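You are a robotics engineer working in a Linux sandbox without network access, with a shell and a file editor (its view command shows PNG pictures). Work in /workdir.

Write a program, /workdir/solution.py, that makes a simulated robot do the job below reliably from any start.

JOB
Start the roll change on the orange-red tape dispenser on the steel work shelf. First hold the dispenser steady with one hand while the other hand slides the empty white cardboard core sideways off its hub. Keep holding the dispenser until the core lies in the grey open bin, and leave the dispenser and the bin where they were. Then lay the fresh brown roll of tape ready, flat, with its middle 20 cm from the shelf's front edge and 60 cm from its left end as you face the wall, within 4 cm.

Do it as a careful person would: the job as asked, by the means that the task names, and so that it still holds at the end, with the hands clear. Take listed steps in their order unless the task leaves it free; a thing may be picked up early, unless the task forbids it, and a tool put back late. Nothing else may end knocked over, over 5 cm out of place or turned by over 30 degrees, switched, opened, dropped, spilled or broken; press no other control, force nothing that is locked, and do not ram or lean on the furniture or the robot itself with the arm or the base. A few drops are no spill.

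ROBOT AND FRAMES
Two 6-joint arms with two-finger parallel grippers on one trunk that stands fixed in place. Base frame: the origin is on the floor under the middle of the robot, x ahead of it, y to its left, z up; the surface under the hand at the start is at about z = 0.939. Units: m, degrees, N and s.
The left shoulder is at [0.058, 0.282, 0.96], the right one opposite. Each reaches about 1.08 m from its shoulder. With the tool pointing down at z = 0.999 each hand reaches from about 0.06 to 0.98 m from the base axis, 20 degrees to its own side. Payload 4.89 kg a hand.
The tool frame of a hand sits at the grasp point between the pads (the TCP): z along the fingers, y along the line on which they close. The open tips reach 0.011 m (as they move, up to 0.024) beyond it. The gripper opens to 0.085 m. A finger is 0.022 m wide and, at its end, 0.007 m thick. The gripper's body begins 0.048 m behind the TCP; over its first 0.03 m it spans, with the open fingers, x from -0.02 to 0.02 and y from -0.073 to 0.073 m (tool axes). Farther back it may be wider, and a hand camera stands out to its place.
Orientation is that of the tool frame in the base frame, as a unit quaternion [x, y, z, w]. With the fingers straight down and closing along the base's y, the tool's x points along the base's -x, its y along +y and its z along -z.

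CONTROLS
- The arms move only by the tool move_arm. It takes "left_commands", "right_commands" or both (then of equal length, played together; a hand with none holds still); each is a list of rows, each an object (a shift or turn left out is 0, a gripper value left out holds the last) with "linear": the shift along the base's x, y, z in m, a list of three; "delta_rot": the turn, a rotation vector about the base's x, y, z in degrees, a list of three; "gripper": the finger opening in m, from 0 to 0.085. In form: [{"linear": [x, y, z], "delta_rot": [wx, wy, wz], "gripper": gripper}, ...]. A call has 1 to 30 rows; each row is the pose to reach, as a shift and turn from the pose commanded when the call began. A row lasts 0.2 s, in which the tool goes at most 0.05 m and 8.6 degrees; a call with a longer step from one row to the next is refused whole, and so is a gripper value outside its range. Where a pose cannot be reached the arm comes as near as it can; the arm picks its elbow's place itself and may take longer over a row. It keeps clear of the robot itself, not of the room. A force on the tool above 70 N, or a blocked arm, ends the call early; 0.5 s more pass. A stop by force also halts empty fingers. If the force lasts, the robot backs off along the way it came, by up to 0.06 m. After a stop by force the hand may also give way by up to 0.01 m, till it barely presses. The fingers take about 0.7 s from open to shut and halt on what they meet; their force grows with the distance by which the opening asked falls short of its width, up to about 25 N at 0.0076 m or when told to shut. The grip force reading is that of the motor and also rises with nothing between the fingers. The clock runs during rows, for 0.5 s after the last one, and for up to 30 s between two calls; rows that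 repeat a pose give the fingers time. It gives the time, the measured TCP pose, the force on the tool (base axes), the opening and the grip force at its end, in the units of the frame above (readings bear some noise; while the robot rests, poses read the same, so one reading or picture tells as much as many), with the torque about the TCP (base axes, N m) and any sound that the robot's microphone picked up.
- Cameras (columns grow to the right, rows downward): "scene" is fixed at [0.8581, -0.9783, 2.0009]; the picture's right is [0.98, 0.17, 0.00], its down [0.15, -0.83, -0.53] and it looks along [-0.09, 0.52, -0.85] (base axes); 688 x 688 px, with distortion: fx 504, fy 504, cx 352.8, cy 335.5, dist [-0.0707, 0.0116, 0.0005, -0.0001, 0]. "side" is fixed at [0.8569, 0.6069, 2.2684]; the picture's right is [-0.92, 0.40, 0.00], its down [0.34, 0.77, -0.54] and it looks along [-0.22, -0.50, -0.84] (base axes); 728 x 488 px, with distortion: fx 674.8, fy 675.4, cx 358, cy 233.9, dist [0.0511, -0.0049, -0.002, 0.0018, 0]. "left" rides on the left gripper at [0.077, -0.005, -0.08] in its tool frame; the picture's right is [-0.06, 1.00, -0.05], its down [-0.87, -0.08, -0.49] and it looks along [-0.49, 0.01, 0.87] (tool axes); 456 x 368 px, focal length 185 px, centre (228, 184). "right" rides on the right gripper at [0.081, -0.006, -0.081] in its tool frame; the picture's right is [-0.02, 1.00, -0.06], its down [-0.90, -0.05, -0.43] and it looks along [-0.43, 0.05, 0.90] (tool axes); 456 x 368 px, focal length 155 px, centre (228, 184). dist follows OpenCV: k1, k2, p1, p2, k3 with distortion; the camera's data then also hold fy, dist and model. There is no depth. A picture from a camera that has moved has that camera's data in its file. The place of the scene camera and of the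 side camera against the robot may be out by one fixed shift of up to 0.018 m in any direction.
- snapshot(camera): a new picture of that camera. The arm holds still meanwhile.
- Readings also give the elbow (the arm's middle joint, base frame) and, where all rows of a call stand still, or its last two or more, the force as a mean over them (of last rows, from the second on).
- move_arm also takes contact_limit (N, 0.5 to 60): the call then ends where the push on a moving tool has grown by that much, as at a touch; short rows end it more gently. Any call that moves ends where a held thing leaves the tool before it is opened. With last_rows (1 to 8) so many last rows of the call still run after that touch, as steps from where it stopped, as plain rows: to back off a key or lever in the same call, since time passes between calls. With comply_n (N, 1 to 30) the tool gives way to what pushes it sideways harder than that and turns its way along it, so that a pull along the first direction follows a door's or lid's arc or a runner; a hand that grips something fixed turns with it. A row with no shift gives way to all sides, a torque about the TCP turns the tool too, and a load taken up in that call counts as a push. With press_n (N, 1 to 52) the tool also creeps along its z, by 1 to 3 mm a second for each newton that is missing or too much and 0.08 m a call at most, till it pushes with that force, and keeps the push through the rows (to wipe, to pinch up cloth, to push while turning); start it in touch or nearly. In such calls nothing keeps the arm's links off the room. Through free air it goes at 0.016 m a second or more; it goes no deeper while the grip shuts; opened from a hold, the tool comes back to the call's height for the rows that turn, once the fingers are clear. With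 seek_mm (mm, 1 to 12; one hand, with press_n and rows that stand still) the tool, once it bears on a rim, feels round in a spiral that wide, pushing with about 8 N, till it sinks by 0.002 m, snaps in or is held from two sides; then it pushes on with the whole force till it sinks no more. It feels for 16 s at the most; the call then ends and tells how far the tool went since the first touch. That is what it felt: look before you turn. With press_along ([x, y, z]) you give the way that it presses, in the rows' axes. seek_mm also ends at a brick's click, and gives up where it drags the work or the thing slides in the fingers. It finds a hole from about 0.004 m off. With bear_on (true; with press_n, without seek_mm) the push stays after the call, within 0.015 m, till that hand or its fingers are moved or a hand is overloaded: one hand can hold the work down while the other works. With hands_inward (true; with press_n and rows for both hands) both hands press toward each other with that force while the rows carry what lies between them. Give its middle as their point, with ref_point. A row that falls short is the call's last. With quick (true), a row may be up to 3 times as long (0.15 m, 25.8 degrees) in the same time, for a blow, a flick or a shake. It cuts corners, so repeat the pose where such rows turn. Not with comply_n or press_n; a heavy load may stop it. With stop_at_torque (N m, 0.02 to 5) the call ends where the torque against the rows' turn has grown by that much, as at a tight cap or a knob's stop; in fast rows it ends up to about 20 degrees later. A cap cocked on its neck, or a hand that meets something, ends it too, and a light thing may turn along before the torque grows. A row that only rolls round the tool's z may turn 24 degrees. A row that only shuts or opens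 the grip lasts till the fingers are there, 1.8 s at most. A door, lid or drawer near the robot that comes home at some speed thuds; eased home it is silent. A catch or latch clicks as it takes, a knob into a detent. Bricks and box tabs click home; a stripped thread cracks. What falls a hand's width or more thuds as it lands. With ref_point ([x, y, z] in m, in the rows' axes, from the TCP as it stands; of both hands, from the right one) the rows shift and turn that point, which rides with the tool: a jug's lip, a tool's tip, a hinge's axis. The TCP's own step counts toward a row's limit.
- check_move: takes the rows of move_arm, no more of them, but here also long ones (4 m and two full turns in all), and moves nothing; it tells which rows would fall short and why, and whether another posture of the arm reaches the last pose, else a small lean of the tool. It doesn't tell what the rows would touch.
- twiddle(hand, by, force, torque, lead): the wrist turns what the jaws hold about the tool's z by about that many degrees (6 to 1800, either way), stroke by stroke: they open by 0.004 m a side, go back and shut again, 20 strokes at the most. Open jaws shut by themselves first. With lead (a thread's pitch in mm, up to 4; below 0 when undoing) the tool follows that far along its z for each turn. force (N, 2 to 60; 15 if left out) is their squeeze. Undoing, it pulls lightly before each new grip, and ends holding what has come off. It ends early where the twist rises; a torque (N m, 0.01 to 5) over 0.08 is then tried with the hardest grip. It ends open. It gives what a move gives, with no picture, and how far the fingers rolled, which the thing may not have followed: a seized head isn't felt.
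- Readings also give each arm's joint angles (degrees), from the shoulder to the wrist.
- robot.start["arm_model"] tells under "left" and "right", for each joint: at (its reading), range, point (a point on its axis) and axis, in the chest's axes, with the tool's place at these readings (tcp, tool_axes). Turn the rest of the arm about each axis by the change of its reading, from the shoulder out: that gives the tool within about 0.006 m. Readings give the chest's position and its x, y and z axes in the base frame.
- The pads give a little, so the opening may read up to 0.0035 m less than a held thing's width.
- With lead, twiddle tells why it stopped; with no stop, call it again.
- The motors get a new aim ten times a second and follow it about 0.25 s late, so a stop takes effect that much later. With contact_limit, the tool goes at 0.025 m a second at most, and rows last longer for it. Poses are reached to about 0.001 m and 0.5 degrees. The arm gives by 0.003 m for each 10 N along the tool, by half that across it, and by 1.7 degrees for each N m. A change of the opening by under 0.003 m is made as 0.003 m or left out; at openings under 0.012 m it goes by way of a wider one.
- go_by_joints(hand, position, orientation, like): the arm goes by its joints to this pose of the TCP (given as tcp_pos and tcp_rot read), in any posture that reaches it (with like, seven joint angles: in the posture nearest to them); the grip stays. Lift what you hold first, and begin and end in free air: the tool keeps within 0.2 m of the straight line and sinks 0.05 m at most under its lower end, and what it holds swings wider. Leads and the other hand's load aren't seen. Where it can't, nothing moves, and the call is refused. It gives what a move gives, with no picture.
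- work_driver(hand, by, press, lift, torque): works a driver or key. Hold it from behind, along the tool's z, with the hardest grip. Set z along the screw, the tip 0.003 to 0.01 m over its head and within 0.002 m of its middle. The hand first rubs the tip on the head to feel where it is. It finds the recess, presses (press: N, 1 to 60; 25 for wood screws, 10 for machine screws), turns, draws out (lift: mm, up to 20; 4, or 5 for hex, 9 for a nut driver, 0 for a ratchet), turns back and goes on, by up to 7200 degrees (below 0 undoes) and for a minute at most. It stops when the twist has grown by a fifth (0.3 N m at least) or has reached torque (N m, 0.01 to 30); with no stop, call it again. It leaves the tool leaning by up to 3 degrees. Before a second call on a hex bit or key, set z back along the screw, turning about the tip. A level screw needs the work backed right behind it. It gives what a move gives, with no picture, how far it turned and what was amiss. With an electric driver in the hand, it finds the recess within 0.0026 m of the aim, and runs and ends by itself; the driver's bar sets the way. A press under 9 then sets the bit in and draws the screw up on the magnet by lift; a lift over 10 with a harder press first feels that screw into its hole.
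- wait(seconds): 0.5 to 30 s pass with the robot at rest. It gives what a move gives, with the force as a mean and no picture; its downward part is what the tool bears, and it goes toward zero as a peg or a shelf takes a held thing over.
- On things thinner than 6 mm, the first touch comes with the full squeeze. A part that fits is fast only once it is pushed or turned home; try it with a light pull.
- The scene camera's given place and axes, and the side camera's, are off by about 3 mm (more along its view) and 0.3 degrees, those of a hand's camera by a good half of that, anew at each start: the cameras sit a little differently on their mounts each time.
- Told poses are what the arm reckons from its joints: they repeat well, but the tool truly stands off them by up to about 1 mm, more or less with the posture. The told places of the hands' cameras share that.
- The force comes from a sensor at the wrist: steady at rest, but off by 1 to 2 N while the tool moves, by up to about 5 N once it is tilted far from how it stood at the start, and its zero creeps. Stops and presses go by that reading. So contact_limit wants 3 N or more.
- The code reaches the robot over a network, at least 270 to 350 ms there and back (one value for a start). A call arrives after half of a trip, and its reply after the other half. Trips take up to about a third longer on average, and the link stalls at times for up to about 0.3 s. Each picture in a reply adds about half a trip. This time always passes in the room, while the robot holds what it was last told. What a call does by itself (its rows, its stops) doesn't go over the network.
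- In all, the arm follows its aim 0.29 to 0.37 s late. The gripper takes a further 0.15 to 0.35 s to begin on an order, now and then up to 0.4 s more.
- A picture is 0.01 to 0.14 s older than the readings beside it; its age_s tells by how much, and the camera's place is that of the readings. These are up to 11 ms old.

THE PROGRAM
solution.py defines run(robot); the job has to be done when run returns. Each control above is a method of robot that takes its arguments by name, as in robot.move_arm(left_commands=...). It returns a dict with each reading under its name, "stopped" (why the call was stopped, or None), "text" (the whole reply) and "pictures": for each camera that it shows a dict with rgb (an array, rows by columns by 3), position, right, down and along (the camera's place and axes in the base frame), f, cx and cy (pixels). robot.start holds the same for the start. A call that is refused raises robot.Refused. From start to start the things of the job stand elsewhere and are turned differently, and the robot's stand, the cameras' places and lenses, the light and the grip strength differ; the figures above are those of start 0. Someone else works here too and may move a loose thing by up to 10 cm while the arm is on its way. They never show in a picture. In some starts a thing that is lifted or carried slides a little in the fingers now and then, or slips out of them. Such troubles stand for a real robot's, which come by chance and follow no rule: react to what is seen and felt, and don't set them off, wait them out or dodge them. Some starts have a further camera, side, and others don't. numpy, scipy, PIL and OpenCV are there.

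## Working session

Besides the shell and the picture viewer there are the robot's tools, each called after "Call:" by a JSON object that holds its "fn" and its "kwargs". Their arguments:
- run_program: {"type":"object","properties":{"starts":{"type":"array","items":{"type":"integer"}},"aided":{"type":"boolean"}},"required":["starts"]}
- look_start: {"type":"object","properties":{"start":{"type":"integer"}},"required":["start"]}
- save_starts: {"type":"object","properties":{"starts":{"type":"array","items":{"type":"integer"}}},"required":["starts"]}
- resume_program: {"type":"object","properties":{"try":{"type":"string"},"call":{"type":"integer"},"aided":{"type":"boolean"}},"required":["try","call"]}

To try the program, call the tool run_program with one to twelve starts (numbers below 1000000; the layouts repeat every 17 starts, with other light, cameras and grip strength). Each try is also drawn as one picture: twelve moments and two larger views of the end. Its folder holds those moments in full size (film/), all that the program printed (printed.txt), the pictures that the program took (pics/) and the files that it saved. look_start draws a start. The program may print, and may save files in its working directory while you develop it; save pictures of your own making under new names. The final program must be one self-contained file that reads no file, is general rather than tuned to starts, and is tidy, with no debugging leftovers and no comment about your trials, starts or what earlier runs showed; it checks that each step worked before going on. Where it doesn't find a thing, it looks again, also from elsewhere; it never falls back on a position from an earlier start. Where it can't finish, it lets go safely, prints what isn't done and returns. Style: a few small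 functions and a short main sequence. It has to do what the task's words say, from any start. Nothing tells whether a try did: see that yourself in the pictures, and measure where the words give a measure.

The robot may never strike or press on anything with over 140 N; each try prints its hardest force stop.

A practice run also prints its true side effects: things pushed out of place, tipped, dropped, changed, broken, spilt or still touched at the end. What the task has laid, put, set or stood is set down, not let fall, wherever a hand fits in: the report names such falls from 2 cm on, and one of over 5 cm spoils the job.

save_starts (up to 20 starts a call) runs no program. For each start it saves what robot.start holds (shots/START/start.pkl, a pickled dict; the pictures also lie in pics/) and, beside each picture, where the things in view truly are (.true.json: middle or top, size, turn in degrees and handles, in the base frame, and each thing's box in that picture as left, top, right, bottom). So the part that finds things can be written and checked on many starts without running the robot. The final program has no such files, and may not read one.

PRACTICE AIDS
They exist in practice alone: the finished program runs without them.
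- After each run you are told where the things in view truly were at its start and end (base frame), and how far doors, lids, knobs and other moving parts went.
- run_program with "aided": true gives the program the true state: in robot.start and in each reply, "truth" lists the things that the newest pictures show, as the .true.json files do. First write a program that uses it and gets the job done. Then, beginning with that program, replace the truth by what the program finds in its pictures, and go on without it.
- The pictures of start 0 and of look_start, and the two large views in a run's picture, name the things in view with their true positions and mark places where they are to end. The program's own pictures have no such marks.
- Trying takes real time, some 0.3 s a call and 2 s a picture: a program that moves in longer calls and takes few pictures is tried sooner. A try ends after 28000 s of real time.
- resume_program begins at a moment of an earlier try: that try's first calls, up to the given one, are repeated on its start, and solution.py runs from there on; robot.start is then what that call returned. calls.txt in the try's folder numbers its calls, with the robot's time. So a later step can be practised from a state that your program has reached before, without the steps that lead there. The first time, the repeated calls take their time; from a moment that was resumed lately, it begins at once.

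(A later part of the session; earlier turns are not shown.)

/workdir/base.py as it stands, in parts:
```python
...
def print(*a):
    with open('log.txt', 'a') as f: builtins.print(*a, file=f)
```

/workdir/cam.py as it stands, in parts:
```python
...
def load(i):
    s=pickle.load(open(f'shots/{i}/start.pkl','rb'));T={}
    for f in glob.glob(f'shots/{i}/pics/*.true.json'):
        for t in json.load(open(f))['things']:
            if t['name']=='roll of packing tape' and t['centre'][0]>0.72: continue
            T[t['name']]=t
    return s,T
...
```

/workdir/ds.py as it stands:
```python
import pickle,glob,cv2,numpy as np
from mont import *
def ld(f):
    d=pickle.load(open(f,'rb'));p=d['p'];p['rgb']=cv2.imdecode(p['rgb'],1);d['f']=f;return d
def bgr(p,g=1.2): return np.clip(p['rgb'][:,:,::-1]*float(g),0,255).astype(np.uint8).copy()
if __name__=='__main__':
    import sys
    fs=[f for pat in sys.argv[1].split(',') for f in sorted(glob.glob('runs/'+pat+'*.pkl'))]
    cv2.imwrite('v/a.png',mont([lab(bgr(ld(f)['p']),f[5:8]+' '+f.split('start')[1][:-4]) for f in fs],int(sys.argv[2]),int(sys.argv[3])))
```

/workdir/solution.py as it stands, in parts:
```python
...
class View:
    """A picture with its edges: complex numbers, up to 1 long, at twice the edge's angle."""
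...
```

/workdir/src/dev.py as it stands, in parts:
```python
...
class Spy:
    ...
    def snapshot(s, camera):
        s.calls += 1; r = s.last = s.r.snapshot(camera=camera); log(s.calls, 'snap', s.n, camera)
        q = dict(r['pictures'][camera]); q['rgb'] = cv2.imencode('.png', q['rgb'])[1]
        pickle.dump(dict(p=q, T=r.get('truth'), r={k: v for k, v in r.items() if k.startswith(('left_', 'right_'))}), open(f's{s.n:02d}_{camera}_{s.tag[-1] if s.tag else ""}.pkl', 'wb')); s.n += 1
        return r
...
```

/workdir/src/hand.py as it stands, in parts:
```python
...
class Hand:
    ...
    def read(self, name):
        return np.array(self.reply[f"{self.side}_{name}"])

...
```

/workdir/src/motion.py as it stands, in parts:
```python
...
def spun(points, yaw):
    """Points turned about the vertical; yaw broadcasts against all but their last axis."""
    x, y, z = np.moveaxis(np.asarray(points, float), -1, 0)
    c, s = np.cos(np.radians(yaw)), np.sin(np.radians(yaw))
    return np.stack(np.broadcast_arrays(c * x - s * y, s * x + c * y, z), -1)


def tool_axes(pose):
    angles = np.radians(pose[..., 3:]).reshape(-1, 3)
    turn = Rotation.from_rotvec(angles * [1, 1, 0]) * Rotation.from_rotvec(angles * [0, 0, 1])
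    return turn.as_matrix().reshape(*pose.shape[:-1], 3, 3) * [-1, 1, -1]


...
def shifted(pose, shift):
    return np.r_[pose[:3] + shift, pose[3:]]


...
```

```bash
cd /workdir; cat runs/011_start102/log.txt; cat build.sh; for f in head motion see hand plan job dev; do echo "#### $f"; cat src/$f.py; done | head -c 29000
```

```text
>> find_dispenser
1 l 2.1 6 [0.5998, 0.3001, 1.17] e [-0.2, 0.1, 0.0] F [-1.8, -0.1, -0.1] w 0.0853 0.0  
2 snap 0 left
CRASH Traceback (most recent call last):
  File "solution.py", line 596, in run
    try: _run(spy)
         ~~~~^^^^^
  File "solution.py", line 542, in run
    dispenser = find_dispenser(left)
  File "solution.py", line 590, in g
    try: r = f(*a, **k)
             ~^^^^^^^^^
  File "solution.py", line 377, in find_dispenser
    for views in hand.survey(LEFT_LOOKOUTS, "the red dispenser with its core"):
                 ~~~~~~~~~~~^^^^^^^^^^^^^^^^^^^^^^^^^^^^^^^^^^^^^^^^^^^^^^^^^^
  File "solution.py", line 271, in survey
    views.append(self.look())
                 ~~~~~~~~~^^
  File "solution.py", line 255, in look
    view, axes = View(self.reply["pictures"][self.side]), tool_axes(self.pose)
                                                                    ^^^^^^^^^
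  File "solution.py", line 216, in pose
    turn = Rotation.from_quat(self.read("tcp_rot")) * Rotation.from_quat([0, 1, 0, 0])
                              ~~~~~~~~~^^^^^^^^^^^
  File "solution.py", line 212, in read
    return np.array(self.reply[f"{self.side}_{name}"])
                    ~~~~~~~~~~^^^^^^^^^^^^^^^^^^^^^^^
KeyError: 'left_tcp_rot'

cd /workdir; cat src/{head,motion,see,hand,plan,job}.py > solution.py; for f in "$@"; do cat src/$f.py >> solution.py; done; python -c "import solution"
#### head
"""Take the empty core off the red tape dispenser, bin it, and lay the brown roll ready."""
import copy
import itertools
from collections import namedtuple

import cv2
import numpy as np
from numpy.linalg import norm
from scipy.ndimage import gaussian_filter, map_coordinates, maximum_filter
from scipy.optimize import differential_evolution, minimize
from scipy.spatial.transform import Rotation

MM = 0.001
OPEN = 0.085
CORE_GRIP = 0.078       # an opening that holds the card core without crushing it
GOAL = 0.20, -0.60, 0   # the roll's place, from the shelf's front left corner
ROLL_ROOM = 0.068       # the roll's radius and a margin
ROUGH_HEIGHT = 0.94     # the shelf is looked for within 8 cm of this
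TRIES = 5

Find = namedtuple("Find", "likeness pose outline")
#### motion


class Unfinished(Exception):
    """A step of the job could not be done."""


# ---------------------------------------------------------------- poses
# A thing's pose is (x, y, z of its foot, yaw). A hand's pose is (x, y, z, tilt x, tilt y, spin):
# fingers down, spun about the vertical, then tilted by a level rotation vector.

def spun(points, yaw):
    """Points turned about the vertical; yaw broadcasts against all but their last axis."""
    x, y, z = np.moveaxis(np.asarray(points, float), -1, 0)
    c, s = np.cos(np.radians(yaw)), np.sin(np.radians(yaw))
    return np.stack(np.broadcast_arrays(c * x - s * y, s * x + c * y, z), -1)


def tool_axes(pose):
    angles = np.radians(pose[..., 3:]).reshape(-1, 3)
    turn = Rotation.from_rotvec(angles * [1, 1, 0]) * Rotation.from_rotvec(angles * [0, 0, 1])
    return turn.as_matrix().reshape(*pose.shape[:-1], 3, 3) * [-1, 1, -1]


def at(thing, offset, tilt=(0, 0), spin=0):
    """The hand pose that is given in a thing's own frame."""
    place, tilt = thing[:3] + spun(offset, thing[3]), spun([*tilt, 0], thing[3])
    return np.r_[place, tilt[:2], (spin + thing[3] + 180) % 360 - 180]


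def shifted(pose, shift):
    return np.r_[pose[:3] + shift, pose[3:]]


def raised(pose, height):
    return shifted(pose, [0, 0, height])
#### see


# ---------------------------------------------------------------- outlines, drawn in mm
# An outline is an array of samples: a point, the edge's direction there, the side from which
# it can be seen, and a radius where it stands for the silhouette of a cylinder round the point.

def line(*corners, facing=(0, 0, 0), radius=0, every=6):
    samples = []
    for a, b in itertools.pairwise(np.array(corners, float)):
        for point in np.linspace(a, b, 2 * int(norm(b - a) / every) + 3)[1::2]:
            samples.append([*point * MM, *(b - a) / norm(b - a), *facing, radius * MM])
    return np.array(samples)


def circle(middle, axis, radius, whole=False):
    """A circle round the y or z axis; unless whole, its far half is hidden."""
    out = Rotation.from_rotvec(np.outer(range(0, 360, 10), axis), degrees=True).apply([1, 0, 0])
    return np.c_[(middle + radius * out) * MM, np.cross(axis, out), out * (not whole), np.zeros(36)]


def tube(a, b, radius):
    axis = np.subtract(b, a) / norm(np.subtract(b, a))
    return np.r_[circle(a, axis, radius), circle(b, axis, radius, whole=axis[2] > 0),
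                 line(a, b, radius=radius), line(a, b, radius=-radius)]


def mirrored(outline, signs):
    return np.r_[outline, outline * [*signs * 3, 1]]


FINGERS = mirrored(np.r_[
    line((12.2, 49, -27.3), (12.2, 43.5, -27.3), (12.2, 43.5, 6), every=3),
    line((9, 42.5, 10), (-9.7, 42.5, 10), (-9.7, 42.5, -27), every=3)], [1, -1, 1])
DISPENSER = np.r_[
    tube((-45.6, 19.7, 44.4), (-45.6, -28, 44.4), 40.8),                             # core
    circle((-46.1, 34.6, 47.4), (0, 1, 0), 38.9),                                    # hub's flange
    line((-12, 34.2, 73.2), (60, 34.2, 50.4)),                                       # hub's arm
    line((69, 28, 37.2), (69, -18, 37.2), (82.9, -18, 41.2), (82.9, 28, 41.2)),      # crossbar
    line((64, -42.1, 34.6), (84, -42.1, 34.6)), line((66, 43.8, 39.7), (84, 43.8, 39.7)),
    line((-88, -39.5, 9), (-45, -39.5, 10), (-15, -39.5, 13), (20, -39.5, 18), (56, -39.5, 28)),
    line((-88, 39.5, 1), (56, 39.5, 1), facing=(0, 1, 0)),
    line((-88.5, -38, 8.5), (-88.5, 38, 8.5), facing=(-1, 0, 0)),
    line((63.9, -33, 4.5), (63.9, 26, 4.5))]
CORE_ON_EDGE = tube((0, 24, 41), (0, -24, 41), 40.8)
CORE_FLAT = tube((0, 0, 0), (0, 0, 48), 40.8)
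ROLL = np.r_[circle((0, 0, 0), (0, 0, 1), 52.4), circle((0, 0, 47.6), (0, 0, 1), 52.4, whole=True),
             circle((0, 0, 47.6), (0, 0, 1), 41.2, whole=True)]
BIN = mirrored(np.r_[
    line((0, 115.5, 125), (73.5, 115.5, 125), (73.5, -115, 125), (72.5, -114.3, 69.5),
         (0, -114.3, 69.5), every=16),
    line((72, -114, 69), (71, -113, 1), (71, 113, 1), (73, 115.5, 125), facing=(1, 0, 0), every=16),
    line((0, 113.5, 1), (70, 113.5, 1), facing=(0, 1, 0), every=16),
    line((0, -113.5, 1), (70, -113.5, 1), facing=(0, -1, 0), every=16)], [-1, 1, 1])
FRONT_EDGE = mirrored(line((6, -300, 0), (6, 300, 0), every=20), [-1, 1, 1])         # a lip with two edges
LEFT_END = line((30, 0, 0), (480, 0, 0), every=10)


# ---------------------------------------------------------------- finding outlines in pictures

class View:
    """A picture with its edges: complex numbers, up to 1 long, at twice the edge's angle."""

    def __init__(self, picture):
        self.eye = np.array(picture["position"], float)
        self.axes = np.array([picture[name] for name in ("right", "down", "along")], float)
        self.focal, self.centre = picture["f"], complex(picture["cx"] - 0.5, picture["cy"] - 0.5)
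        rgb = cv2.GaussianBlur(np.float32(picture["rgb"]), (0, 0), 0.8)
        self.colours = rgb / np.median(rgb, (0, 1)).clip(1)
        down, right = np.gradient(np.sqrt(rgb + 20), axis=(0, 1))
        edges = ((down - 1j * right) ** 2).sum(-1)
        grain = 10 * np.median(abs(edges)) + 0.005
        self.edges = edges / (maximum_filter(abs(edges), 5) + grain)

    def reddish_spots(self, height):
        """Poses on the shelf at which something red or brown stands."""
        red, others = self.colours[..., 0], self.colours[..., 1:].max(-1)
        mask = cv2.morphologyEx(np.uint8(red > 1.25 * others + 0.05), cv2.MORPH_CLOSE, np.ones((7, 7)))
        stats, middles = (found[1:] for found in cv2.connectedComponentsWithStats(mask)[2:])
        spots = (middles[stats[:, cv2.CC_STAT_AREA] > 200] @ [1, 1j] - self.centre) / self.focal
        rays = np.c_[spots.real, spots.imag, np.ones(len(spots))] @ self.axes
        return [np.r_[self.eye[:2] + ray[:2] * (height + 0.03 - self.eye[2]) / ray[2], height, 0]
                for ray in rays if ray[2] < -0.3]

    def colourless(self):
        """This view without the edges of coloured things."""
        view = copy.copy(self)
        coloured = self.colours.max(-1) > 1.5 * self.colours.min(-1) + 0.1
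        view.edges = self.edges * ~maximum_filter(coloured, 7)
        return view

    def project(self, outline, poses):
        """For each pose and sample: its pixel, its edge as in self.edges, and if it is in sight."""
        points, ways, facing, radius = np.split(outline, [3, 6, 9], 1)
        rays = points - spun(self.eye - poses[:, :3], -poses[:, 3])[:, None]
        curved = radius[:, 0] != 0
        aside = np.cross(ways[curved], rays[:, curved]) / radius[curved]
        rays[:, curved] += aside * abs(radius[curved]) / abs(norm(aside, axis=-1, keepdims=True) ** 2 - 1) ** 0.5
        axes = spun(self.axes, -poses[:, 3:]).swapaxes(1, 2)
        (x, y, z), (dx, dy, dz) = np.moveaxis(rays @ axes, -1, 0), np.moveaxis(ways @ axes, -1, 0)
        spots = self.focal * (x + 1j * y) / z.clip(MM)
        headings = (dx * z - x * dz + 1j * (dy * z - y * dz)) ** 2
        framed = (abs(spots.real) < self.centre.real) & (abs(spots.imag) < self.centre.imag)
        return self.centre + spots, headings / (abs(headings) + 1e-12), framed & ((rays * facing).sum(-1) <= 0)


def scorer(outline, views, place, blur):
    """A function that gives, for poses near the place, the share of the outline seen as edges."""
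    maps = [gaussian_filter(view.edges, blur * view.focal / norm(view.eye - place)) for view in views]

    def likeness(poses):
        found = count = 0
        for view, edges in zip(views, maps):
            pixels, wanted, seen = view.project(outline, np.atleast_2d(poses))
            there = map_coordinates(edges, [pixels.imag, pixels.real], order=1)
            found, count = found + ((there * wanted.conj()).real * seen).sum(1), count + seen.sum(1)
        return found / np.maximum(count, 0.4 * len(outline) * len(views))
    return likeness


def fit(outline, views, guess, span, step):
    """The pose within about span of the guess that suits the pictures best, and its likeness."""
    steps = step * np.array([1, 1, 2, np.degrees(1) / norm(outline[:, :2], axis=1).mean()])
    blurs = 0.45 * step, 0.17 * step, 0
    scorers = [scorer(outline, views, guess[:3], blur) for blur in blurs]
    ticks = [np.arange(-n, n + 1) * size for n, size in zip(np.round(span / steps), steps)]
    grid = guess + np.stack(np.meshgrid(*ticks, indexing="ij"), -1)
    poses = grid.reshape(-1, 4)
    scores = np.concatenate([scorers[0](poses[i:i + 500]) for i in range(0, len(poses), 500)])
    peaks = np.flatnonzero(scores == maximum_filter(scores.reshape(grid.shape[:-1]), 3).ravel())
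    moves, results = np.diag(steps)[np.array(span) > 0], []
    simplex = np.eye(len(moves) + 1, len(moves), -1)
    for pose in [guess, *poses[peaks[np.argsort(-scores[peaks])[:8]]]]:
        for likeness, size in zip(scorers, (0.5, 0.25, 0.1)):
            best = minimize(lambda q: -likeness(pose + q @ moves)[0], simplex[0], method="Nelder-Mead",
                            options={"initial_simplex": size * simplex, "xatol": size / 10, "fatol": 1})
            pose = pose + best.x @ moves
        results.append(Find(-best.fun, pose, outline))
    return best_of(results)


def best_of(finds):
    return max(finds, key=lambda find: find.likeness, default=Find(0, None, None))
#### hand


# ---------------------------------------------------------------- the hands

class Hand:
    """One arm with its gripper and camera."""

    def __init__(self, robot, side):
        self.robot, self.side, self.reply = robot, side, robot.start
        self.camera_errors = []
        self.safe_height = self.pose[2]

    def read(self, name):
        return np.array(self.reply[f"{self.side}_{name}"])

    @property
    def pose(self):
        turn = Rotation.from_quat(self.read("tcp_rot")) * Rotation.from_quat([0, 1, 0, 0])
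        spin = 2 * np.arctan2(*turn.as_quat(canonical=True)[2:])
        tilt = (turn * Rotation.from_rotvec([0, 0, -spin])).as_rotvec()
        return np.r_[self.read("tcp_pos"), np.degrees([*tilt[:2], spin])]

    def play(self, rows, **options):
        self.reply = self.robot.move_arm(**{f"{self.side}_commands": rows}, **options)
        return not self.reply["stopped"]

    def go(self, *poses, step=0.04, **options):
        """Go through the poses in straight lines; False if stopped or fallen short."""
        path = [self.pose]
        for pose in poses:
            way = pose - path[-1]
            count = int(max(norm(way[:3]) / step, norm(way[3:]) / 6)) + 1
            path += list(np.linspace(path[-1], pose, count + 1)[1:])
        for first in range(1, len(path), 30):
            part, start = np.array(path[first:first + 30]), self.pose
            turns = Rotation.from_matrix(tool_axes(part) @ tool_axes(start).T).as_rotvec(degrees=True)
            rows = [{"linear": shift.tolist(), "delta_rot": turn.tolist()}
                    for shift, turn in zip(part[:, :3] - start[:3], turns)]
            if not self.play(rows, **options) or norm(self.pose[:3] - part[-1, :3]) > 0.008:
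                return False
        return True

    def travel(self, pose):
        """Go to the pose over the tops of the things on the shelf."""
        return self.go(*(raised(end, max(self.safe_height - end[2], 0)) for end in (self.pose, pose)), pose)

    def grip(self, opening):
        self.play([{"gripper": opening}] * 8)

    def holds(self):
        self.reply = self.robot.wait(seconds=0.5)
        return self.read("grip_width") > 0.008 and self.read("grip_force") > 1.5

    def look(self):
        """Take a picture. The open fingers in it show how far the camera sits off its told place."""
        self.reply = self.robot.snapshot(camera=self.side)
        view, axes = View(self.reply["pictures"][self.side]), tool_axes(self.pose)
        if self.read("grip_width") > OPEN - MM:
            own = copy.copy(view)
            own.eye, own.axes = (view.eye - self.pose[:3]) @ axes, view.axes @ axes
            fingers = fit(FINGERS, [own], np.zeros(4), (0.002, 0.002, 0.002, 0), 0.005)
            if fingers.likeness > 0.45:
                self.camera_errors.append(fingers.pose[:3])
        if self.camera_errors:
            view.eye -= axes @ np.median(self.camera_errors, 0)
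        return view

    def survey(self, lookouts, name):
        """Give pairs of views from one lookout after another, for as long as more are wanted."""
        views = []
        for lookout in lookouts:
            self.travel(np.array(lookout, float))
            views.append(self.look())
            if len(views) > 1:
                yield views[-2:]
        raise Unfinished(f"{name} was not found")

    def confirm(self, thing):
        """The thing as a new picture shows it, or None if it isn't in its place any more."""
< truncated lines 313-317 >
... looking before and after; None if that fails."""
        self.travel(way(thing.pose)[0])
        thing = self.confirm(thing)
        if thing:
            poses = way(thing.pose)
            if self.go(*poses[1:], contact_limit=5) and self.confirm(thing):
                self.grip(opening)
                if self.holds():
                    return thing
            self.let_go(*poses[-2::-1])
        return None

    def let_go(self, *way_out):
        self.grip(OPEN)
        self.go(*way_out, step=0.02)

    def set_down(self):
        """Lower what is held till it touches, and let it go."""
        if self.holds():
            self.go(raised(self.pose, -0.35), contact_limit=4)
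        self.let_go(raised(self.pose, 0.08))
#### plan


# ---------------------------------------------------------------- fitting the hand into the bin

BIN_HALF, BIN_HEIGHT, BIN_FLOOR = np.array([0.072, 0.111]), 0.125, 0.004

# Balls (x, y, z, radius; tool frame) round the fingers, the body, the camera and the plug box.
HAND_BALLS = MM * np.array(
    [(0, side * y, z, r) for side in (-1, 1)
     for y, z, r in [(47, 0, 12), (58, -35, 15), (62, -50, 15), (58, -70, 17), (50, -88, 17)]]
    + [(0, 0, z, 41) for z in range(-105, -230, -30)] + [(0, 0, -242, 58)]
    + [(85, 0, -95, 25), (57, 0, -117, 14)]
    + [(-45, y, z, 16) for y in (-9, 9) for z in (-92, -115)])


def overreach(poses):
    """How far poses lie beyond what the right arm's elbow and wrist allow; 0 if within."""
    axes = tool_axes(poses)
    wrist = poses[..., :3] - 0.242 * axes[..., 2] - [0.06, -0.42, 0.96]
    x, y = wrist[..., 0], wrist[..., 1]
    across = spun([0, 1, 0], np.degrees(np.arctan2(y, x) - np.arcsin(0.133 / np.hypot(x, y))))
    ahead = np.cross(axes[..., 2], across)
    stretch = norm(wrist - 0.1 * ahead / norm(ahead, axis=-1, keepdims=True) - 0.133 * across, axis=-1)
    roll = np.arctan2((across * axes[..., 0]).sum(-1), (across * axes[..., 1]).sum(-1))
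    return np.maximum(stretch - 0.811, 0) + MM * np.maximum(np.degrees(abs(roll)) - 165, 0)


def depth_in_bin(points, bin_pose):
    """How far points lie inside the bin's walls, seen from above; below 0 outside them."""
    beyond = abs(spun(points[..., :3] - bin_pose[:3], -bin_pose[3])[..., :2]) - BIN_HALF
    return -np.minimum(beyond.max(-1), 0) - norm(np.maximum(beyond, 0), axis=-1)


def way_into_bin(bin_pose, rims):
    """The hand poses over and in the bin that leave most room; rims: the held core, tool frame."""
    def ends(q):
        down = np.c_[bin_pose[:3] + spun(q[:3].T, bin_pose[3]), q[3:6].T]
        down[:, 2] += BIN_FLOOR - (tool_axes(down)[:, 2] @ rims.T).min(1)
        return down + np.c_[q[6:8].T, np.full(len(down), 0.15), q[8:].T, np.zeros(len(down))], down

    def tightness(q):
        path = np.linspace(*ends(q), 6)
        points = path[..., None, :3] + np.r_[HAND_BALLS[:, :3], rims] @ tool_axes(path).swapaxes(-1, -2)
        inside = depth_in_bin(points, bin_pose)
        above = np.maximum(points[..., 2] - bin_pose[2] - BIN_HEIGHT, 0)
        balls = len(HAND_BALLS)
        hand = np.minimum(np.hypot(inside, above), wall - points[..., 0])[..., :balls] - HAND_BALLS[:, 3]
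        core = np.where(above > 0, np.hypot(np.maximum(inside, 0), above), inside)[..., balls:]
        return (3 * overreach(path) - np.minimum(hand.min(-1), core.min(-1)).clip(max=0.02)).max(0)

    wall = bin_pose[0] + abs(spun([1, 0, 0], -bin_pose[3])[:2]) @ BIN_HALF + 0.015
    place, tilt = [(-0.045, 0.045), (-0.085, 0.085), (0, 0)], [(-15, 45), (-55, 25)]
    slant = [(-0.1, 0.1), (-0.1, 0.1), (-20, 20), (-20, 20)]
    best = min((differential_evolution(tightness, [*place, *tilt, spin, *slant], popsize=8, maxiter=120,
                                       seed=0, polish=False, vectorized=True, updating="deferred")
                for spin in [(-150, -50), (-50, 50), (50, 160)]), key=lambda result: result.fun)
    if best.fun > 0:
        raise Unfinished("the hand can't reach into the bin")
    over, down = ends(best.x[:, None])
    return over[0], down[0]
#### job


# ---------------------------------------------------------------- finding the things
# The shelf's pose is that of its front left corner.

LEFT_LOOKOUTS = [(0.60, 0.30, 1.17, 15, 15, 0), (0.52, 0.22, 1.26, 0, 0, 0), (0.62, 0.14, 1.24, 0, 0, 0),
                 (0.52, 0.30, 1.22, 20, 0, 0), (0.66, 0.26, 1.30, 10, 0, 0)]


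def lookouts_over(shelf, *places, lean=0):
    return [at(shelf, (*place, 0.29), (0, lean)) for place in places]


def find_dispenser(hand):
    for views in hand.survey(LEFT_LOOKOUTS, "the red dispenser with its core"):
        found = best_of(fit(DISPENSER, views, spot, (0.05, 0.04, 0.08, 60), 0.012)
                        for spot in views[-1].reddish_spots(ROUGH_HEIGHT))
        if found.likeness > 0.33:
            return found


def find_shelf(hand, height):
    for views in hand.survey(LEFT_LOOKOUTS, "the shelf's front left corner"):
        front = fit(FRONT_EDGE, views, np.r_[0.4, 0.15, height, 0], (0.2, 0, 0, 15), 0.006)
        along = spun([0, 1, 0], front.pose[3])
        end = fit(LEFT_END, views, shifted(front.pose, 0.48 * along), (0, 0.3, 0, 0), 0.005)
        if front.likeness > 0.3 and end.likeness > 0.22:
            return shifted(front.pose, (end.pose - front.pose)[:3] @ along * along)


def find_bin(hand, shelf):
    lookouts = lookouts_over(shelf, (0.35, -0.74), (0.32, -0.98), (0.42, -0.85), (0.22, -0.8), (0.38, -1.1), lean=-15)
    for views in hand.survey(lookouts, "the grey bin"):
        found = fit(BIN, views, moved(shelf, (0.4, -0.8, 0)), (0.26, 0.36, 0, 180), 0.016)
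        if found.likeness > 0.3:
            return found


def find_roll(hand, shelf):
    lookouts = lookouts_over(shelf, (0.2, -0.9), (0.17, -0.72), (0.3, -0.65), (0.3, -1.0), (0.1, -1.0))
    for views in hand.survey(lookouts, "the brown roll, lying flat,"):
        found = best_of(fit(ROLL, views, spot, (0.04, 0.04, 0, 0), 0.005)
                        for spot in views[-1].reddish_spots(shelf[2]))
        if found.likeness > 0.4:
            return found


def fit_core(views, guess, span):
    """The best match for a loose core, on its edge or flat."""
    views = [view.colourless() for view in views]
    return best_of([fit(CORE_ON_EDGE, views, guess, (span, span, 0, 90), 0.008),
                    fit(CORE_FLAT, views, guess, (span, span, 0, 0), 0.006)])


def find_core(hand, shelf, dispenser):
    """A core that got away: still on the hub, in the bin or loose on the shelf."""
    on_hub = moved(dispenser.pose, HUB)
    hand.travel(way_to_hub(on_hub)[0])
    found = fit(CORE_ON_EDGE, [hand.look()], moved(on_hub, (0, -0.02, 0)), (0.03, 0.03, 0, 10), 0.006)
    if found.likeness > 0.45:
        return found
    lookouts = lookouts_over(shelf, (0.12, -0.62), (0.25, -0.7), (0.4, -0.72), (0.48, -0.8), (0.45, -0.98), (0.2, -0.95))
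    for views in hand.survey(lookouts, "the core"):
        found = fit_core(views, np.r_[hand.pose[:2], shelf[2:]], 0.3)
        if found.likeness > 0.3:
            return found


# ---------------------------------------------------------------- the steps

HUB = -0.0456, -0.0042, 0.0035   # the foot of the core on its hub, in the dispenser's frame


def way_to_base(dispenser):
    """Astride the dispenser's base, leaning away from the core."""
    hold = at(dispenser, (0.034, 0, 0.0265), (0, 23.5))
    return [raised(hold, 0.09), raised(hold, 0.06), hold]


def way_to_hub(core):
    """Astride the core from its open side, under the other hand's camera."""
    return [at(core, (0, y, z), (35, 0), -90) for y, z in [(-0.076, 0.087), (-0.011, 0.075), (-0.011, 0.04)]]


def way_to_loose_core(core):
    upright = np.r_[core[:3], (core[3] + 60) % 180 - 60]
    return [at(upright, (0, 0, z), spin=-90) for z in (0.14, 0.09, 0.04)]


def way_to_roll(roll):
    """Astride the roll's wall on the near side."""
    return [at(roll * [1, 1, 1, 0], (-0.0455, 0, z), spin=-90) for z in (0.13, 0.08, 0.036)]


def hold_dispenser(hand, dispenser):
    for _ in range(TRIES):
        held = hand.grasp(dispenser, way_to_base, 0)
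        if held:
            return held
        dispenser = find_dispenser(hand)
    raise Unfinished("the dispenser could not be gripped")


def take_core(hand, core, dispenser):
    """Slide the core off the hub, or pick it up; gives its rims in the tool frame, or None."""
    on_hub = norm(core.pose[:2] - moved(dispenser.pose, HUB)[:2]) < 0.07
    core = hand.grasp(core, way_to_hub if on_hub else way_to_loose_core, CORE_GRIP)
    if not core:
        return None
    grasp = hand.pose
    if on_hub:
        lifted = shifted(grasp, spun([0.001, 0, 0.011], dispenser.pose[3]))   # over the base's side wall
        free = shifted(lifted, spun([0, -0.07, 0], dispenser.pose[3]))
        for pose in lifted, free:
            if not any(hand.holds() and hand.go(pose, step=0.005, contact_limit=12) for _ in range(2)):
                hand.let_go(raised(free, 0.03))
                return None
    return (core.pose[:3] + spun(core.outline[:72:3, :3], core.pose[3]) - grasp[:3]) @ tool_axes(grasp)


def lay_in_bin(hand, rims, bin_, shelf):
    """Set the held core down on the bin's floor; True if it is then seen to lie there."""
    for _ in range(TRIES):
        over, down = way_into_bin(bin_.pose, rims)
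        hand.travel(over)
        if not hand.holds():
            return False
        if not hand.confirm(bin_):
            before, bin_ = bin_, find_bin(hand, shelf)
            if norm(bin_.pose[:2] - before.pose[:2]) > 0.006 or not hand.travel(over):
                continue
        hand.go(down + 0.06 * (down - over), contact_limit=3)
        if hand.pose[2] < down[2] + 0.02 or not hand.holds():
            hand.let_go(over)
            core = fit_core([hand.look()], raised(bin_.pose, BIN_FLOOR), 0.09)
            return core.likeness > 0.33 and depth_in_bin(core.pose, bin_.pose) > 0.015
        hand.go(over, step=0.02)
        bin_ = find_bin(hand, shelf)
    raise Unfinished("the core could not be lowered into the bin")


def bin_core(hand, dispenser, bin_, shelf):
    core = Find(1, moved(dispenser.pose, HUB), CORE_ON_EDGE)
    for _ in range(TRIES):
        rims = take_core(hand, core, dispenser)
        if rims is not None and lay_in_bin(hand, rims, bin_, shelf):
            return
        hand.grip(OPEN)
        core, bin_ = find_core(hand, shelf, dispenser), find_bin(hand, shelf)
        if depth_in_bin(core.pose, bin_.pose) > 0.015:
            return
    raise Unfinished("the core could not be taken to the bin")


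def place_for_roll(shelf, bin_):
    """The asked place, or one within 2.5 cm of it that keeps the roll off the bin."""
    goal = moved(shelf, GOAL)
    places = [moved(goal, spun([size, 0, 0], angle)) for size in (0, 0.012, 0.025) for angle in range(0, 360, 30)]
    return min(places, key=lambda place: max(depth_in_bin(place, bin_.pose), -ROLL_ROOM))


def lay_roll(hand, shelf):
    for _ in range(TRIES):
        bin_, roll = find_bin(hand, shelf), find_roll(hand, shelf)
        if norm(roll.pose[:2] - moved(shelf, GOAL)[:2]) < 0.03:
            return
        place = place_for_roll(shelf, bin_)
        if hand.grasp(roll, way_to_roll, 0):
            blocked = depth_in_bin(np.linspace(roll.pose, place), bin_.pose).max() > 0.008 - ROLL_ROOM
            lift = 0.02 + blocked * (BIN_HEIGHT + 0.01)
            hand.go(raised(hand.pose, lift), raised(way_to_roll(place)[-1], lift), step=0.02)
            hand.set_down()
    raise Unfinished("the roll is not at its place")


def run(robot):
    left, right = Hand(robot, "left"), Hand(robot, "right")
    undone = ["the core is not in the bin", "the fresh roll is not laid ready"]
    try:
        dispenser = find_dispenser(left)
        shelf = find_shelf(left, dispenser.pose[2])
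        left.safe_height = right.safe_height = shelf[2] + 0.21
        bin_ = find_bin(right, shelf)
        dispenser = hold_dispenser(left, dispenser)
        bin_core(right, dispenser, bin_, shelf)
        undone.pop(0)
        left.let_go(raised(left.pose, 0.09))
        left.travel(at(shelf, (0.12, -0.33, 0.3)))
        lay_roll(right, shelf)
        print("Done: the core lies in the bin and the fresh roll is ready.")
    except (Unfinished, robot.Refused) as trouble:
        print(f"Not done: {' and '.join(undone)}, because {trouble}.")
        for hand in right, left:
            hand.set_down()
#### dev


import pickle, builtins
def log(*a):
    with open('log.txt', 'a') as f: builtins.print(*[np.round(x, 4).tolist() if isinstance(x, np.ndarray) else x for x in a], file=f)
class Spy:
    def __init__(s, robot):
        s.r = robot; s.start = robot.start; s.Refused = robot.Refused; s.n = 0; s.calls = 0; s.last = robot.start; s.tag = []
    def snapshot(s, camera):
        s.calls += 1; r = s.last = s.r.snapshot(camera=camera); log(s.calls, 'snap', s.n, camera)
        q = dict(r['pictures'][camera]); q['rgb'] = cv2.imencode('.png', q['rgb'])[1]
        pickle.dump(dict(p=q, T=r.get('truth'), r={k: v for k, v in r.items() if k.startswith(('left_', 'right_'))}), open(f's{s.n:02d}_{camera}_{s.tag[-1] if s.tag else ""}.pkl', 'wb')); s.n += 1
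        return r
    def move_arm(s, **k):
        s.calls += 1; h = 'left' if 'left_commands' in k else 'right'; rows = k[h + '_commands']
        want = np.array(s.last[h + '_tcp_pos']) + rows[-1].get('linear', 0)
        r = s.last = s.r.move_arm(**k)
        log(s.calls, h[0], r['time_s'], len(rows), r[h + '_tcp_pos'], 'e', np.round((r[h + '_tcp_pos'] - want) * 1000, 1), 'F', r[h + '_ft_force'], 'w', r[h + '_grip_width'], r[h + '_grip_force'], (r['stopped'] or '')[:75], r.get('heard') or '')
        return r
    def wait(s, **k):
        s.calls += 1; r = s.last = s.r.wait(**k); log(s.calls, 'wait', [r[h + '_grip_' + n] for h in ('left', 'right') for n in ('width', 'force')], r.get('heard') or ''); return r
def _name(o): return next((n for n in 'FINGERS DISPENSER CORE_ON_EDGE CORE_FLAT ROLL BIN FRONT_EDGE LEFT_END'.split() if globals()[n] is o), '?')
_fit, _run = fit, run
def fit(outline, views, guess, span, step):
    r = _fit(outline, views, guess, span, step)
    if outline is not FINGERS: log('   fit', _name(outline), len(views), round(r.likeness, 2), r.pose, 'd', np.round((r.pose - guess) * [1000, 1000, 1000, 1], 1))
    return r
def run(robot):
    spy = Spy(robot)
    def wrap(n):
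        f = globals()[n]
        def g(*a, **k):
            log('>>', n); spy.tag.append(n)
            try: r = f(*a, **k)
            finally: spy.tag.pop()
            if n in ('find_shelf', 'way_into_bin', 'lay_in_bin', 'place_for_roll'): log('<<', n, np.array(r, float))
            return r
        globals()[n] = g
    for n in 'find_dispenser find_shelf find_bin find_roll find_core hold_dispenser take_core lay_in_bin lay_roll way_into_bin place_for_roll'.split(): wrap(n)
    try: _run(spy)
    except Exception:
        import traceback; log('CRASH', traceback.format_exc()); print('CRASH, see log.txt')
```

```bash
cd /workdir; sed -n 60,90p src/hand.py; python - <<'E'
import pickle,glob
f=glob.glob('runs/011_start102/*.pkl'); print(f)
d=pickle.load(open(f[0],'rb')); print(d['r'], d['p'].keys())
E
cat t.py; cat runs/011_start102/calls.txt
```

```text
            own.eye, own.axes = (view.eye - self.pose[:3]) @ axes, view.axes @ axes
            fingers = fit(FINGERS, [own], np.zeros(4), (0.002, 0.002, 0.002, 0), 0.005)
            if fingers.likeness > 0.45:
                self.camera_errors.append(fingers.pose[:3])
        if self.camera_errors:
            view.eye -= axes @ np.median(self.camera_errors, 0)
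        return view

    def survey(self, lookouts, name):
        """Give pairs of views from one lookout after another, for as long as more are wanted."""
        views = []
        for lookout in lookouts:
            self.travel(np.array(lookout, float))
            views.append(self.look())
            if len(views) > 1:
                yield views[-2:]
        raise Unfinished(f"{name} was not found")

    def confirm(self, thing):
        """The thing as a new picture shows it, or None if it isn't in its place any more."""
        seen = fit(thing.outline, [self.look()], thing.pose, (0.06, 0.06, 0, 20), 0.008)
        return seen if seen.likeness > 0.18 and norm(seen.pose[:2] - thing.pose[:2]) < 0.008 else None

    def grasp(self, thing, way, opening):
        """Take a thing along way(its pose), looking before and after; None if that fails."""
        self.travel(way(thing.pose)[0])
        thing = self.confirm(thing)
        if thing:
            poses = way(thing.pose)
            if self.go(*poses[1:], contact_limit=5) and self.confirm(thing):
                self.grip(opening)
['runs/011_start102/s00_left_find_dispenser.pkl']
{} dict_keys(['position', 'right', 'down', 'along', 'f', 'cx', 'cy', 'age_s', 'rgb'])
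import os,time,sys
os.environ['OMP_NUM_THREADS']='1';os.environ['OPENBLAS_NUM_THREADS']='1'
exec(''.join(open(f'/workdir/src/{n}.py').read() for n in ('head','motion','see','plan')))
from ds import *
np.set_printoptions(precision=2,suppress=True,linewidth=180)
RUNS=sorted(glob.glob('runs/009_*')+glob.glob('runs/010_*'))
def get(run,tag): return ld(sorted(glob.glob(f'{run}/s*_{tag}.pkl'))[0])
def draw(d,outline,pose,zoom=3,crop=None,view=None,gain=1.3,im=None,col=(0,255,0)):
    v=view or View(d['p'])
    if im is None: im=cv2.resize(bgr(d['p'],gain),None,fx=zoom,fy=zoom,interpolation=cv2.INTER_CUBIC)
    P,W,F,r=np.split(outline,[3,6,9],1)
    rays=spun(P,pose[3])+pose[:3]-v.eye;W=spun(W,pose[3]);F=spun(F,pose[3])
    a=np.cross(W,rays);rays=rays+a*r/np.sqrt(abs((a**2).sum(-1,keepdims=True)-r*r))
    c=rays@v.axes.T;px=v.centre+v.focal*(c[:,0]+1j*c[:,1])/c[:,2]
    px=px[((rays*F).sum(-1)<=0)&(c[:,2]>0.01)];px=(px+.5+.5j)*zoom-.5-.5j
    for q in px: cv2.circle(im,(int(round(q.real)),int(round(q.imag))),1,col,-1)
    if crop:
        m=(px.real.min()+px.real.max())/2,(px.imag.min()+px.imag.max())/2
        im=cv2.getRectSubPix(im,crop,m)
    return im
def toolview(d):
    side='left' if '_left_' in d['f'] else 'right'
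    R=Rotation.from_quat(d['r'][side+'_tcp_rot']).as_matrix();v=View(d['p'])
    v.eye=(v.eye-d['r'][side+'_tcp_pos'])@R;v.axes=v.axes@R;return v,R
_off={}
def offs(run,side):
    if (run,side) not in _off:
        _off[run,side]=fit(FINGERS,[toolview(get(run,side+'_'+t))[0] for t in('surveyA','surveyB')],np.zeros(4),(.002,.002,.002,0),.005).pose[:3]
    return _off[run,side]
def V(d):
    side='left' if '_left_' in d['f'] else 'right'
    v=View(d['p']);v.eye=v.eye-Rotation.from_quat(d['r'][side+'_tcp_rot']).apply(offs(os.path.dirname(d['f']),side));return v
def err(p,T): return np.r_[spun(p[:3]-T[:3],-T[3])*1000,(p[3]-T[3]+180)%360-180]
def seg(a,b,n,**k): return line(a,b,every=np.linalg.norm(np.subtract(a,b))/(n-.5),**k)
1 2.1 s move_arm
2 2.5 s snapshot
```

```bash
cd /workdir; python - <<'E'
import re
p='src/hand.py'; s=open(p).read()
s=s.replace('''        self.reply = self.robot.snapshot(camera=self.side)
        view, axes = View(self.reply["pictures"][self.side]), tool_axes(self.pose)
''','''        view = View(self.robot.snapshot(camera=self.side)["pictures"][self.side])
        axes = tool_axes(self.pose)
''')
open(p,'w').write(s)
p='src/motion.py'; s=open(p).read()
if 'def moved' not in s:
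    s+='''

def moved(thing, offset):
    """A thing's pose, shifted along its own axes."""
    return shifted(thing, spun(offset, thing[3]))
'''
open(p,'w').write(s)
p='src/dev.py'; s=open(p).read()
s=s.replace("s.calls += 1; r = s.last = s.r.snapshot(camera=camera)","s.calls += 1; r = s.r.snapshot(camera=camera)")
s=s.replace("r={k: v for k, v in r.items() if","r={k: v for k, v in s.last.items() if")
open(p,'w').write(s)
E
grep -n "def moved" -A3 src/motion.py; grep -n "snapshot" src/hand.py src/dev.py; bash build.sh dev; python -m pyflakes solution.py 2>&1 | head
```

```text
38:def moved(thing, offset):
39-    """A thing's pose, shifted along its own axes."""
40-    return shifted(thing, spun(offset, thing[3]))
src/hand.py:56:        view = View(self.robot.snapshot(camera=self.side)["pictures"][self.side])
src/dev.py:9:    def snapshot(s, camera):
src/dev.py:10:        s.calls += 1; r = s.r.snapshot(camera=camera); log(s.calls, 'snap', s.n, camera)
python3.13: No module named pyflakes
```

Call:
{"fn": "run_program", "kwargs": {"starts": [102,103]}}

```text
start 102: the program ran to its end; ended at 52 s after 24 calls; force stops 0; side effects: none; picture: runs/012_start102/film.png
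truly, at the start (base frame, m): tape dispenser middle [0.577, 0.274, 0.963], turned -88.0 degrees; empty tape core middle [0.532, 0.268, 0.983], turned 2.0 degrees; core bin top [0.917, 0.027, 0.943], turned 38.0 degrees; roll of packing tape middle [0.604, -0.109, 0.963], turned -69.0 degrees; front work shelf top [0.569, -0.39, 0.939], turned -84.0 degrees; right hub arm middle [0.552, 0.289, 0.984], turned to -0.0 degrees (shut 0.0, open 42.0); brown tape end middle [0.628, -0.063, 0.963], turned to 0.0 degrees (shut 0.0, open 110.0); tape end middle [0.645, -0.076, 0.963], turned to -0.0 degrees (shut 0.0, open 110.0); tape end middle [0.654, -0.096, 0.963], turned to -0.0 degrees (shut 0.0, open 110.0); right tape roller middle [0.66, 0.277, 0.955], turned to 0.0 degrees (shut 0.0, open 360.0)
truly, at the end (base frame, m): tape dispenser middle [0.577, 0.274, 0.963], turned -88.0 degrees; empty tape core middle [0.532, 0.268, 0.983], turned 2.0 degrees; core bin top [0.917, 0.027, 0.943], turned 38.0 degrees; roll of packing tape middle [0.604, -0.109, 0.963], turned -69.0 degrees; front work shelf top [0.569, -0.39, 0.939], turned -84.0 degrees; roll of packing tape middle [0.802, -0.421, 0.963], turned 116.0 degrees; tape end middle [0.77, -0.38, 0.963], turned to -0.0 degrees (shut 0.0, open 110.0); tape end middle [0.756, -0.397, 0.963], turned to 0.0 degrees (shut 0.0, open 110.0); right hub arm middle [0.552, 0.289, 0.984], turned to -0.0 degrees (shut 0.0, open 42.0); roll of packing tape middle [0.836, -0.558, 0.963], turned -134.0 degrees; right tape roller middle [0.66, 0.277, 0.955], turned to 0.0 degrees (shut 0.0, open 360.0); blue hub arm middle [0.854, -0.708, 0.987], turned to 1.6 degrees (shut 0.0, open 42.0); half-used roll of tape middle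 [0.833, -0.718, 0.989], turned 0.0 degrees; banded stock roll middle [1.099, -0.692, 1.059], turned -7.0 degrees
truly, parts that move: right hub arm turns from 0 (shut) to 42 (open) degrees: -0 at the start, -0 to -0 on the way, -0 at the end; brown tape end turns from 0 (shut) to 110 (open) degrees: 0 at the start, 0 to 0 on the way, 0 at the end; tape end turns from 0 (shut) to 110 (open) degrees: -0 at the start, -0 to -0 on the way, -0 at the end; tape end turns from 0 (shut) to 110 (open) degrees: -0 at the start, -0 to -0 on the way, -0 at the end; right tape roller turns from 0 (shut) to 360 (open) degrees: 0 at the start, 0 to 0 on the way, 0 at the end; tape end turns from 0 (shut) to 110 (open) degrees: -0 at the start, -0 to -0 on the way, -0 at the end; tape end turns from 0 (shut) to 110 (open) degrees: 0 at the start, 0 to 0 on the way, 0 at the end; tape end turns from 0 (shut) to 110 (open) degrees: 0 at the start, 0 to 0 on the way, 0 at the end
Not done: the core is not in the bin and the fresh roll is not laid ready, because the grey bin was not found.

start 103: the program ran to its end; ended at 155 s after 65 calls; force stops 0; side effects: none; picture: runs/012_start103/film.png
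truly, at the start (base frame, m): tape dispenser middle [0.581, 0.29, 0.963], turned -65.0 degrees; empty tape core middle [0.542, 0.267, 0.983], turned 25.0 degrees; core bin top [0.95, -0.033, 0.943], turned -103.0 degrees; roll of packing tape middle [0.533, -0.089, 0.963], turned -113.0 degrees; front work shelf top [0.587, -0.359, 0.939], turned -83.0 degrees; right hub arm middle [0.552, 0.294, 0.984], turned to -0.0 degrees (shut 0.0, open 42.0); tape end middle [0.523, -0.14, 0.963], turned to 0.0 degrees (shut 0.0, open 110.0); tape end middle [0.545, -0.14, 0.963], turned to -0.0 degrees (shut 0.0, open 110.0); tape end middle [0.564, -0.131, 0.963], turned to -0.0 degrees (shut 0.0, open 110.0); tape end middle [0.579, -0.115, 0.963], turned to -0.0 degrees (shut 0.0, open 110.0); tape end middle [0.585, -0.094, 0.963], turned to -0.0 degrees (shut 0.0, open 110.0); right tape roller middle [0.656, 0.325, 0.955], turned to 0.0 degrees (shut 0.0, open 360.0)
truly, at the end (base frame, m): tape dispenser middle [0.581, 0.29, 0.963], turned -65.0 degrees; empty tape core middle [0.959, -0.029, 0.984], turned -59.0 degrees; core bin top [0.95, -0.033, 0.943], turned -103.0 degrees; roll of packing tape middle [0.611, 0.075, 0.963], turned -112.0 degrees; front work shelf top [0.587, -0.359, 0.939], turned -83.0 degrees; right hub arm middle [0.552, 0.294, 0.984], turned to -0.0 degrees (shut 0.0, open 42.0); tape end middle [0.602, 0.024, 0.963], turned to 0.0 degrees (shut 0.0, open 110.0); tape end middle [0.623, 0.025, 0.963], turned to 0.0 degrees (shut 0.0, open 110.0); tape end middle [0.643, 0.034, 0.963], turned to 0.0 degrees (shut 0.0, open 110.0); tape end middle [0.657, 0.051, 0.963], turned to 0.0 degrees (shut 0.0, open 110.0); right tape roller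 middle [0.656, 0.325, 0.955], turned to -0.0 degrees (shut 0.0, open 360.0); core bin middle [0.95, -0.033, 1.002], turned -103.0 degrees
truly, parts that move: right hub arm turns from 0 (shut) to 42 (open) degrees: -0 at the start, -0 to 4.1 on the way, -0 at the end; tape end turns from 0 (shut) to 110 (open) degrees: 0 at the start, 0 to 0 on the way, 0 at the end; tape end turns from 0 (shut) to 110 (open) degrees: -0 at the start, -0 to -0 on the way, -0 at the end; tape end turns from 0 (shut) to 110 (open) degrees: -0 at the start, -0 to -0 on the way, -0 at the end; tape end turns from 0 (shut) to 110 (open) degrees: -0 at the start, -0 to -0 on the way, -0 at the end; tape end turns from 0 (shut) to 110 (open) degrees: -0 at the start, -0 to -0 on the way, -0 at the end; right tape roller turns from 0 (shut) to 360 (open) degrees: 0 at the start, 0 to 0 on the way, -0 at the end; tape end turns from 0 (shut) to 110 (open) degrees: 0 at the start, 0 to 0 on the way, 0 at the end
Done: the core lies in the bin and the fresh roll is ready.
```

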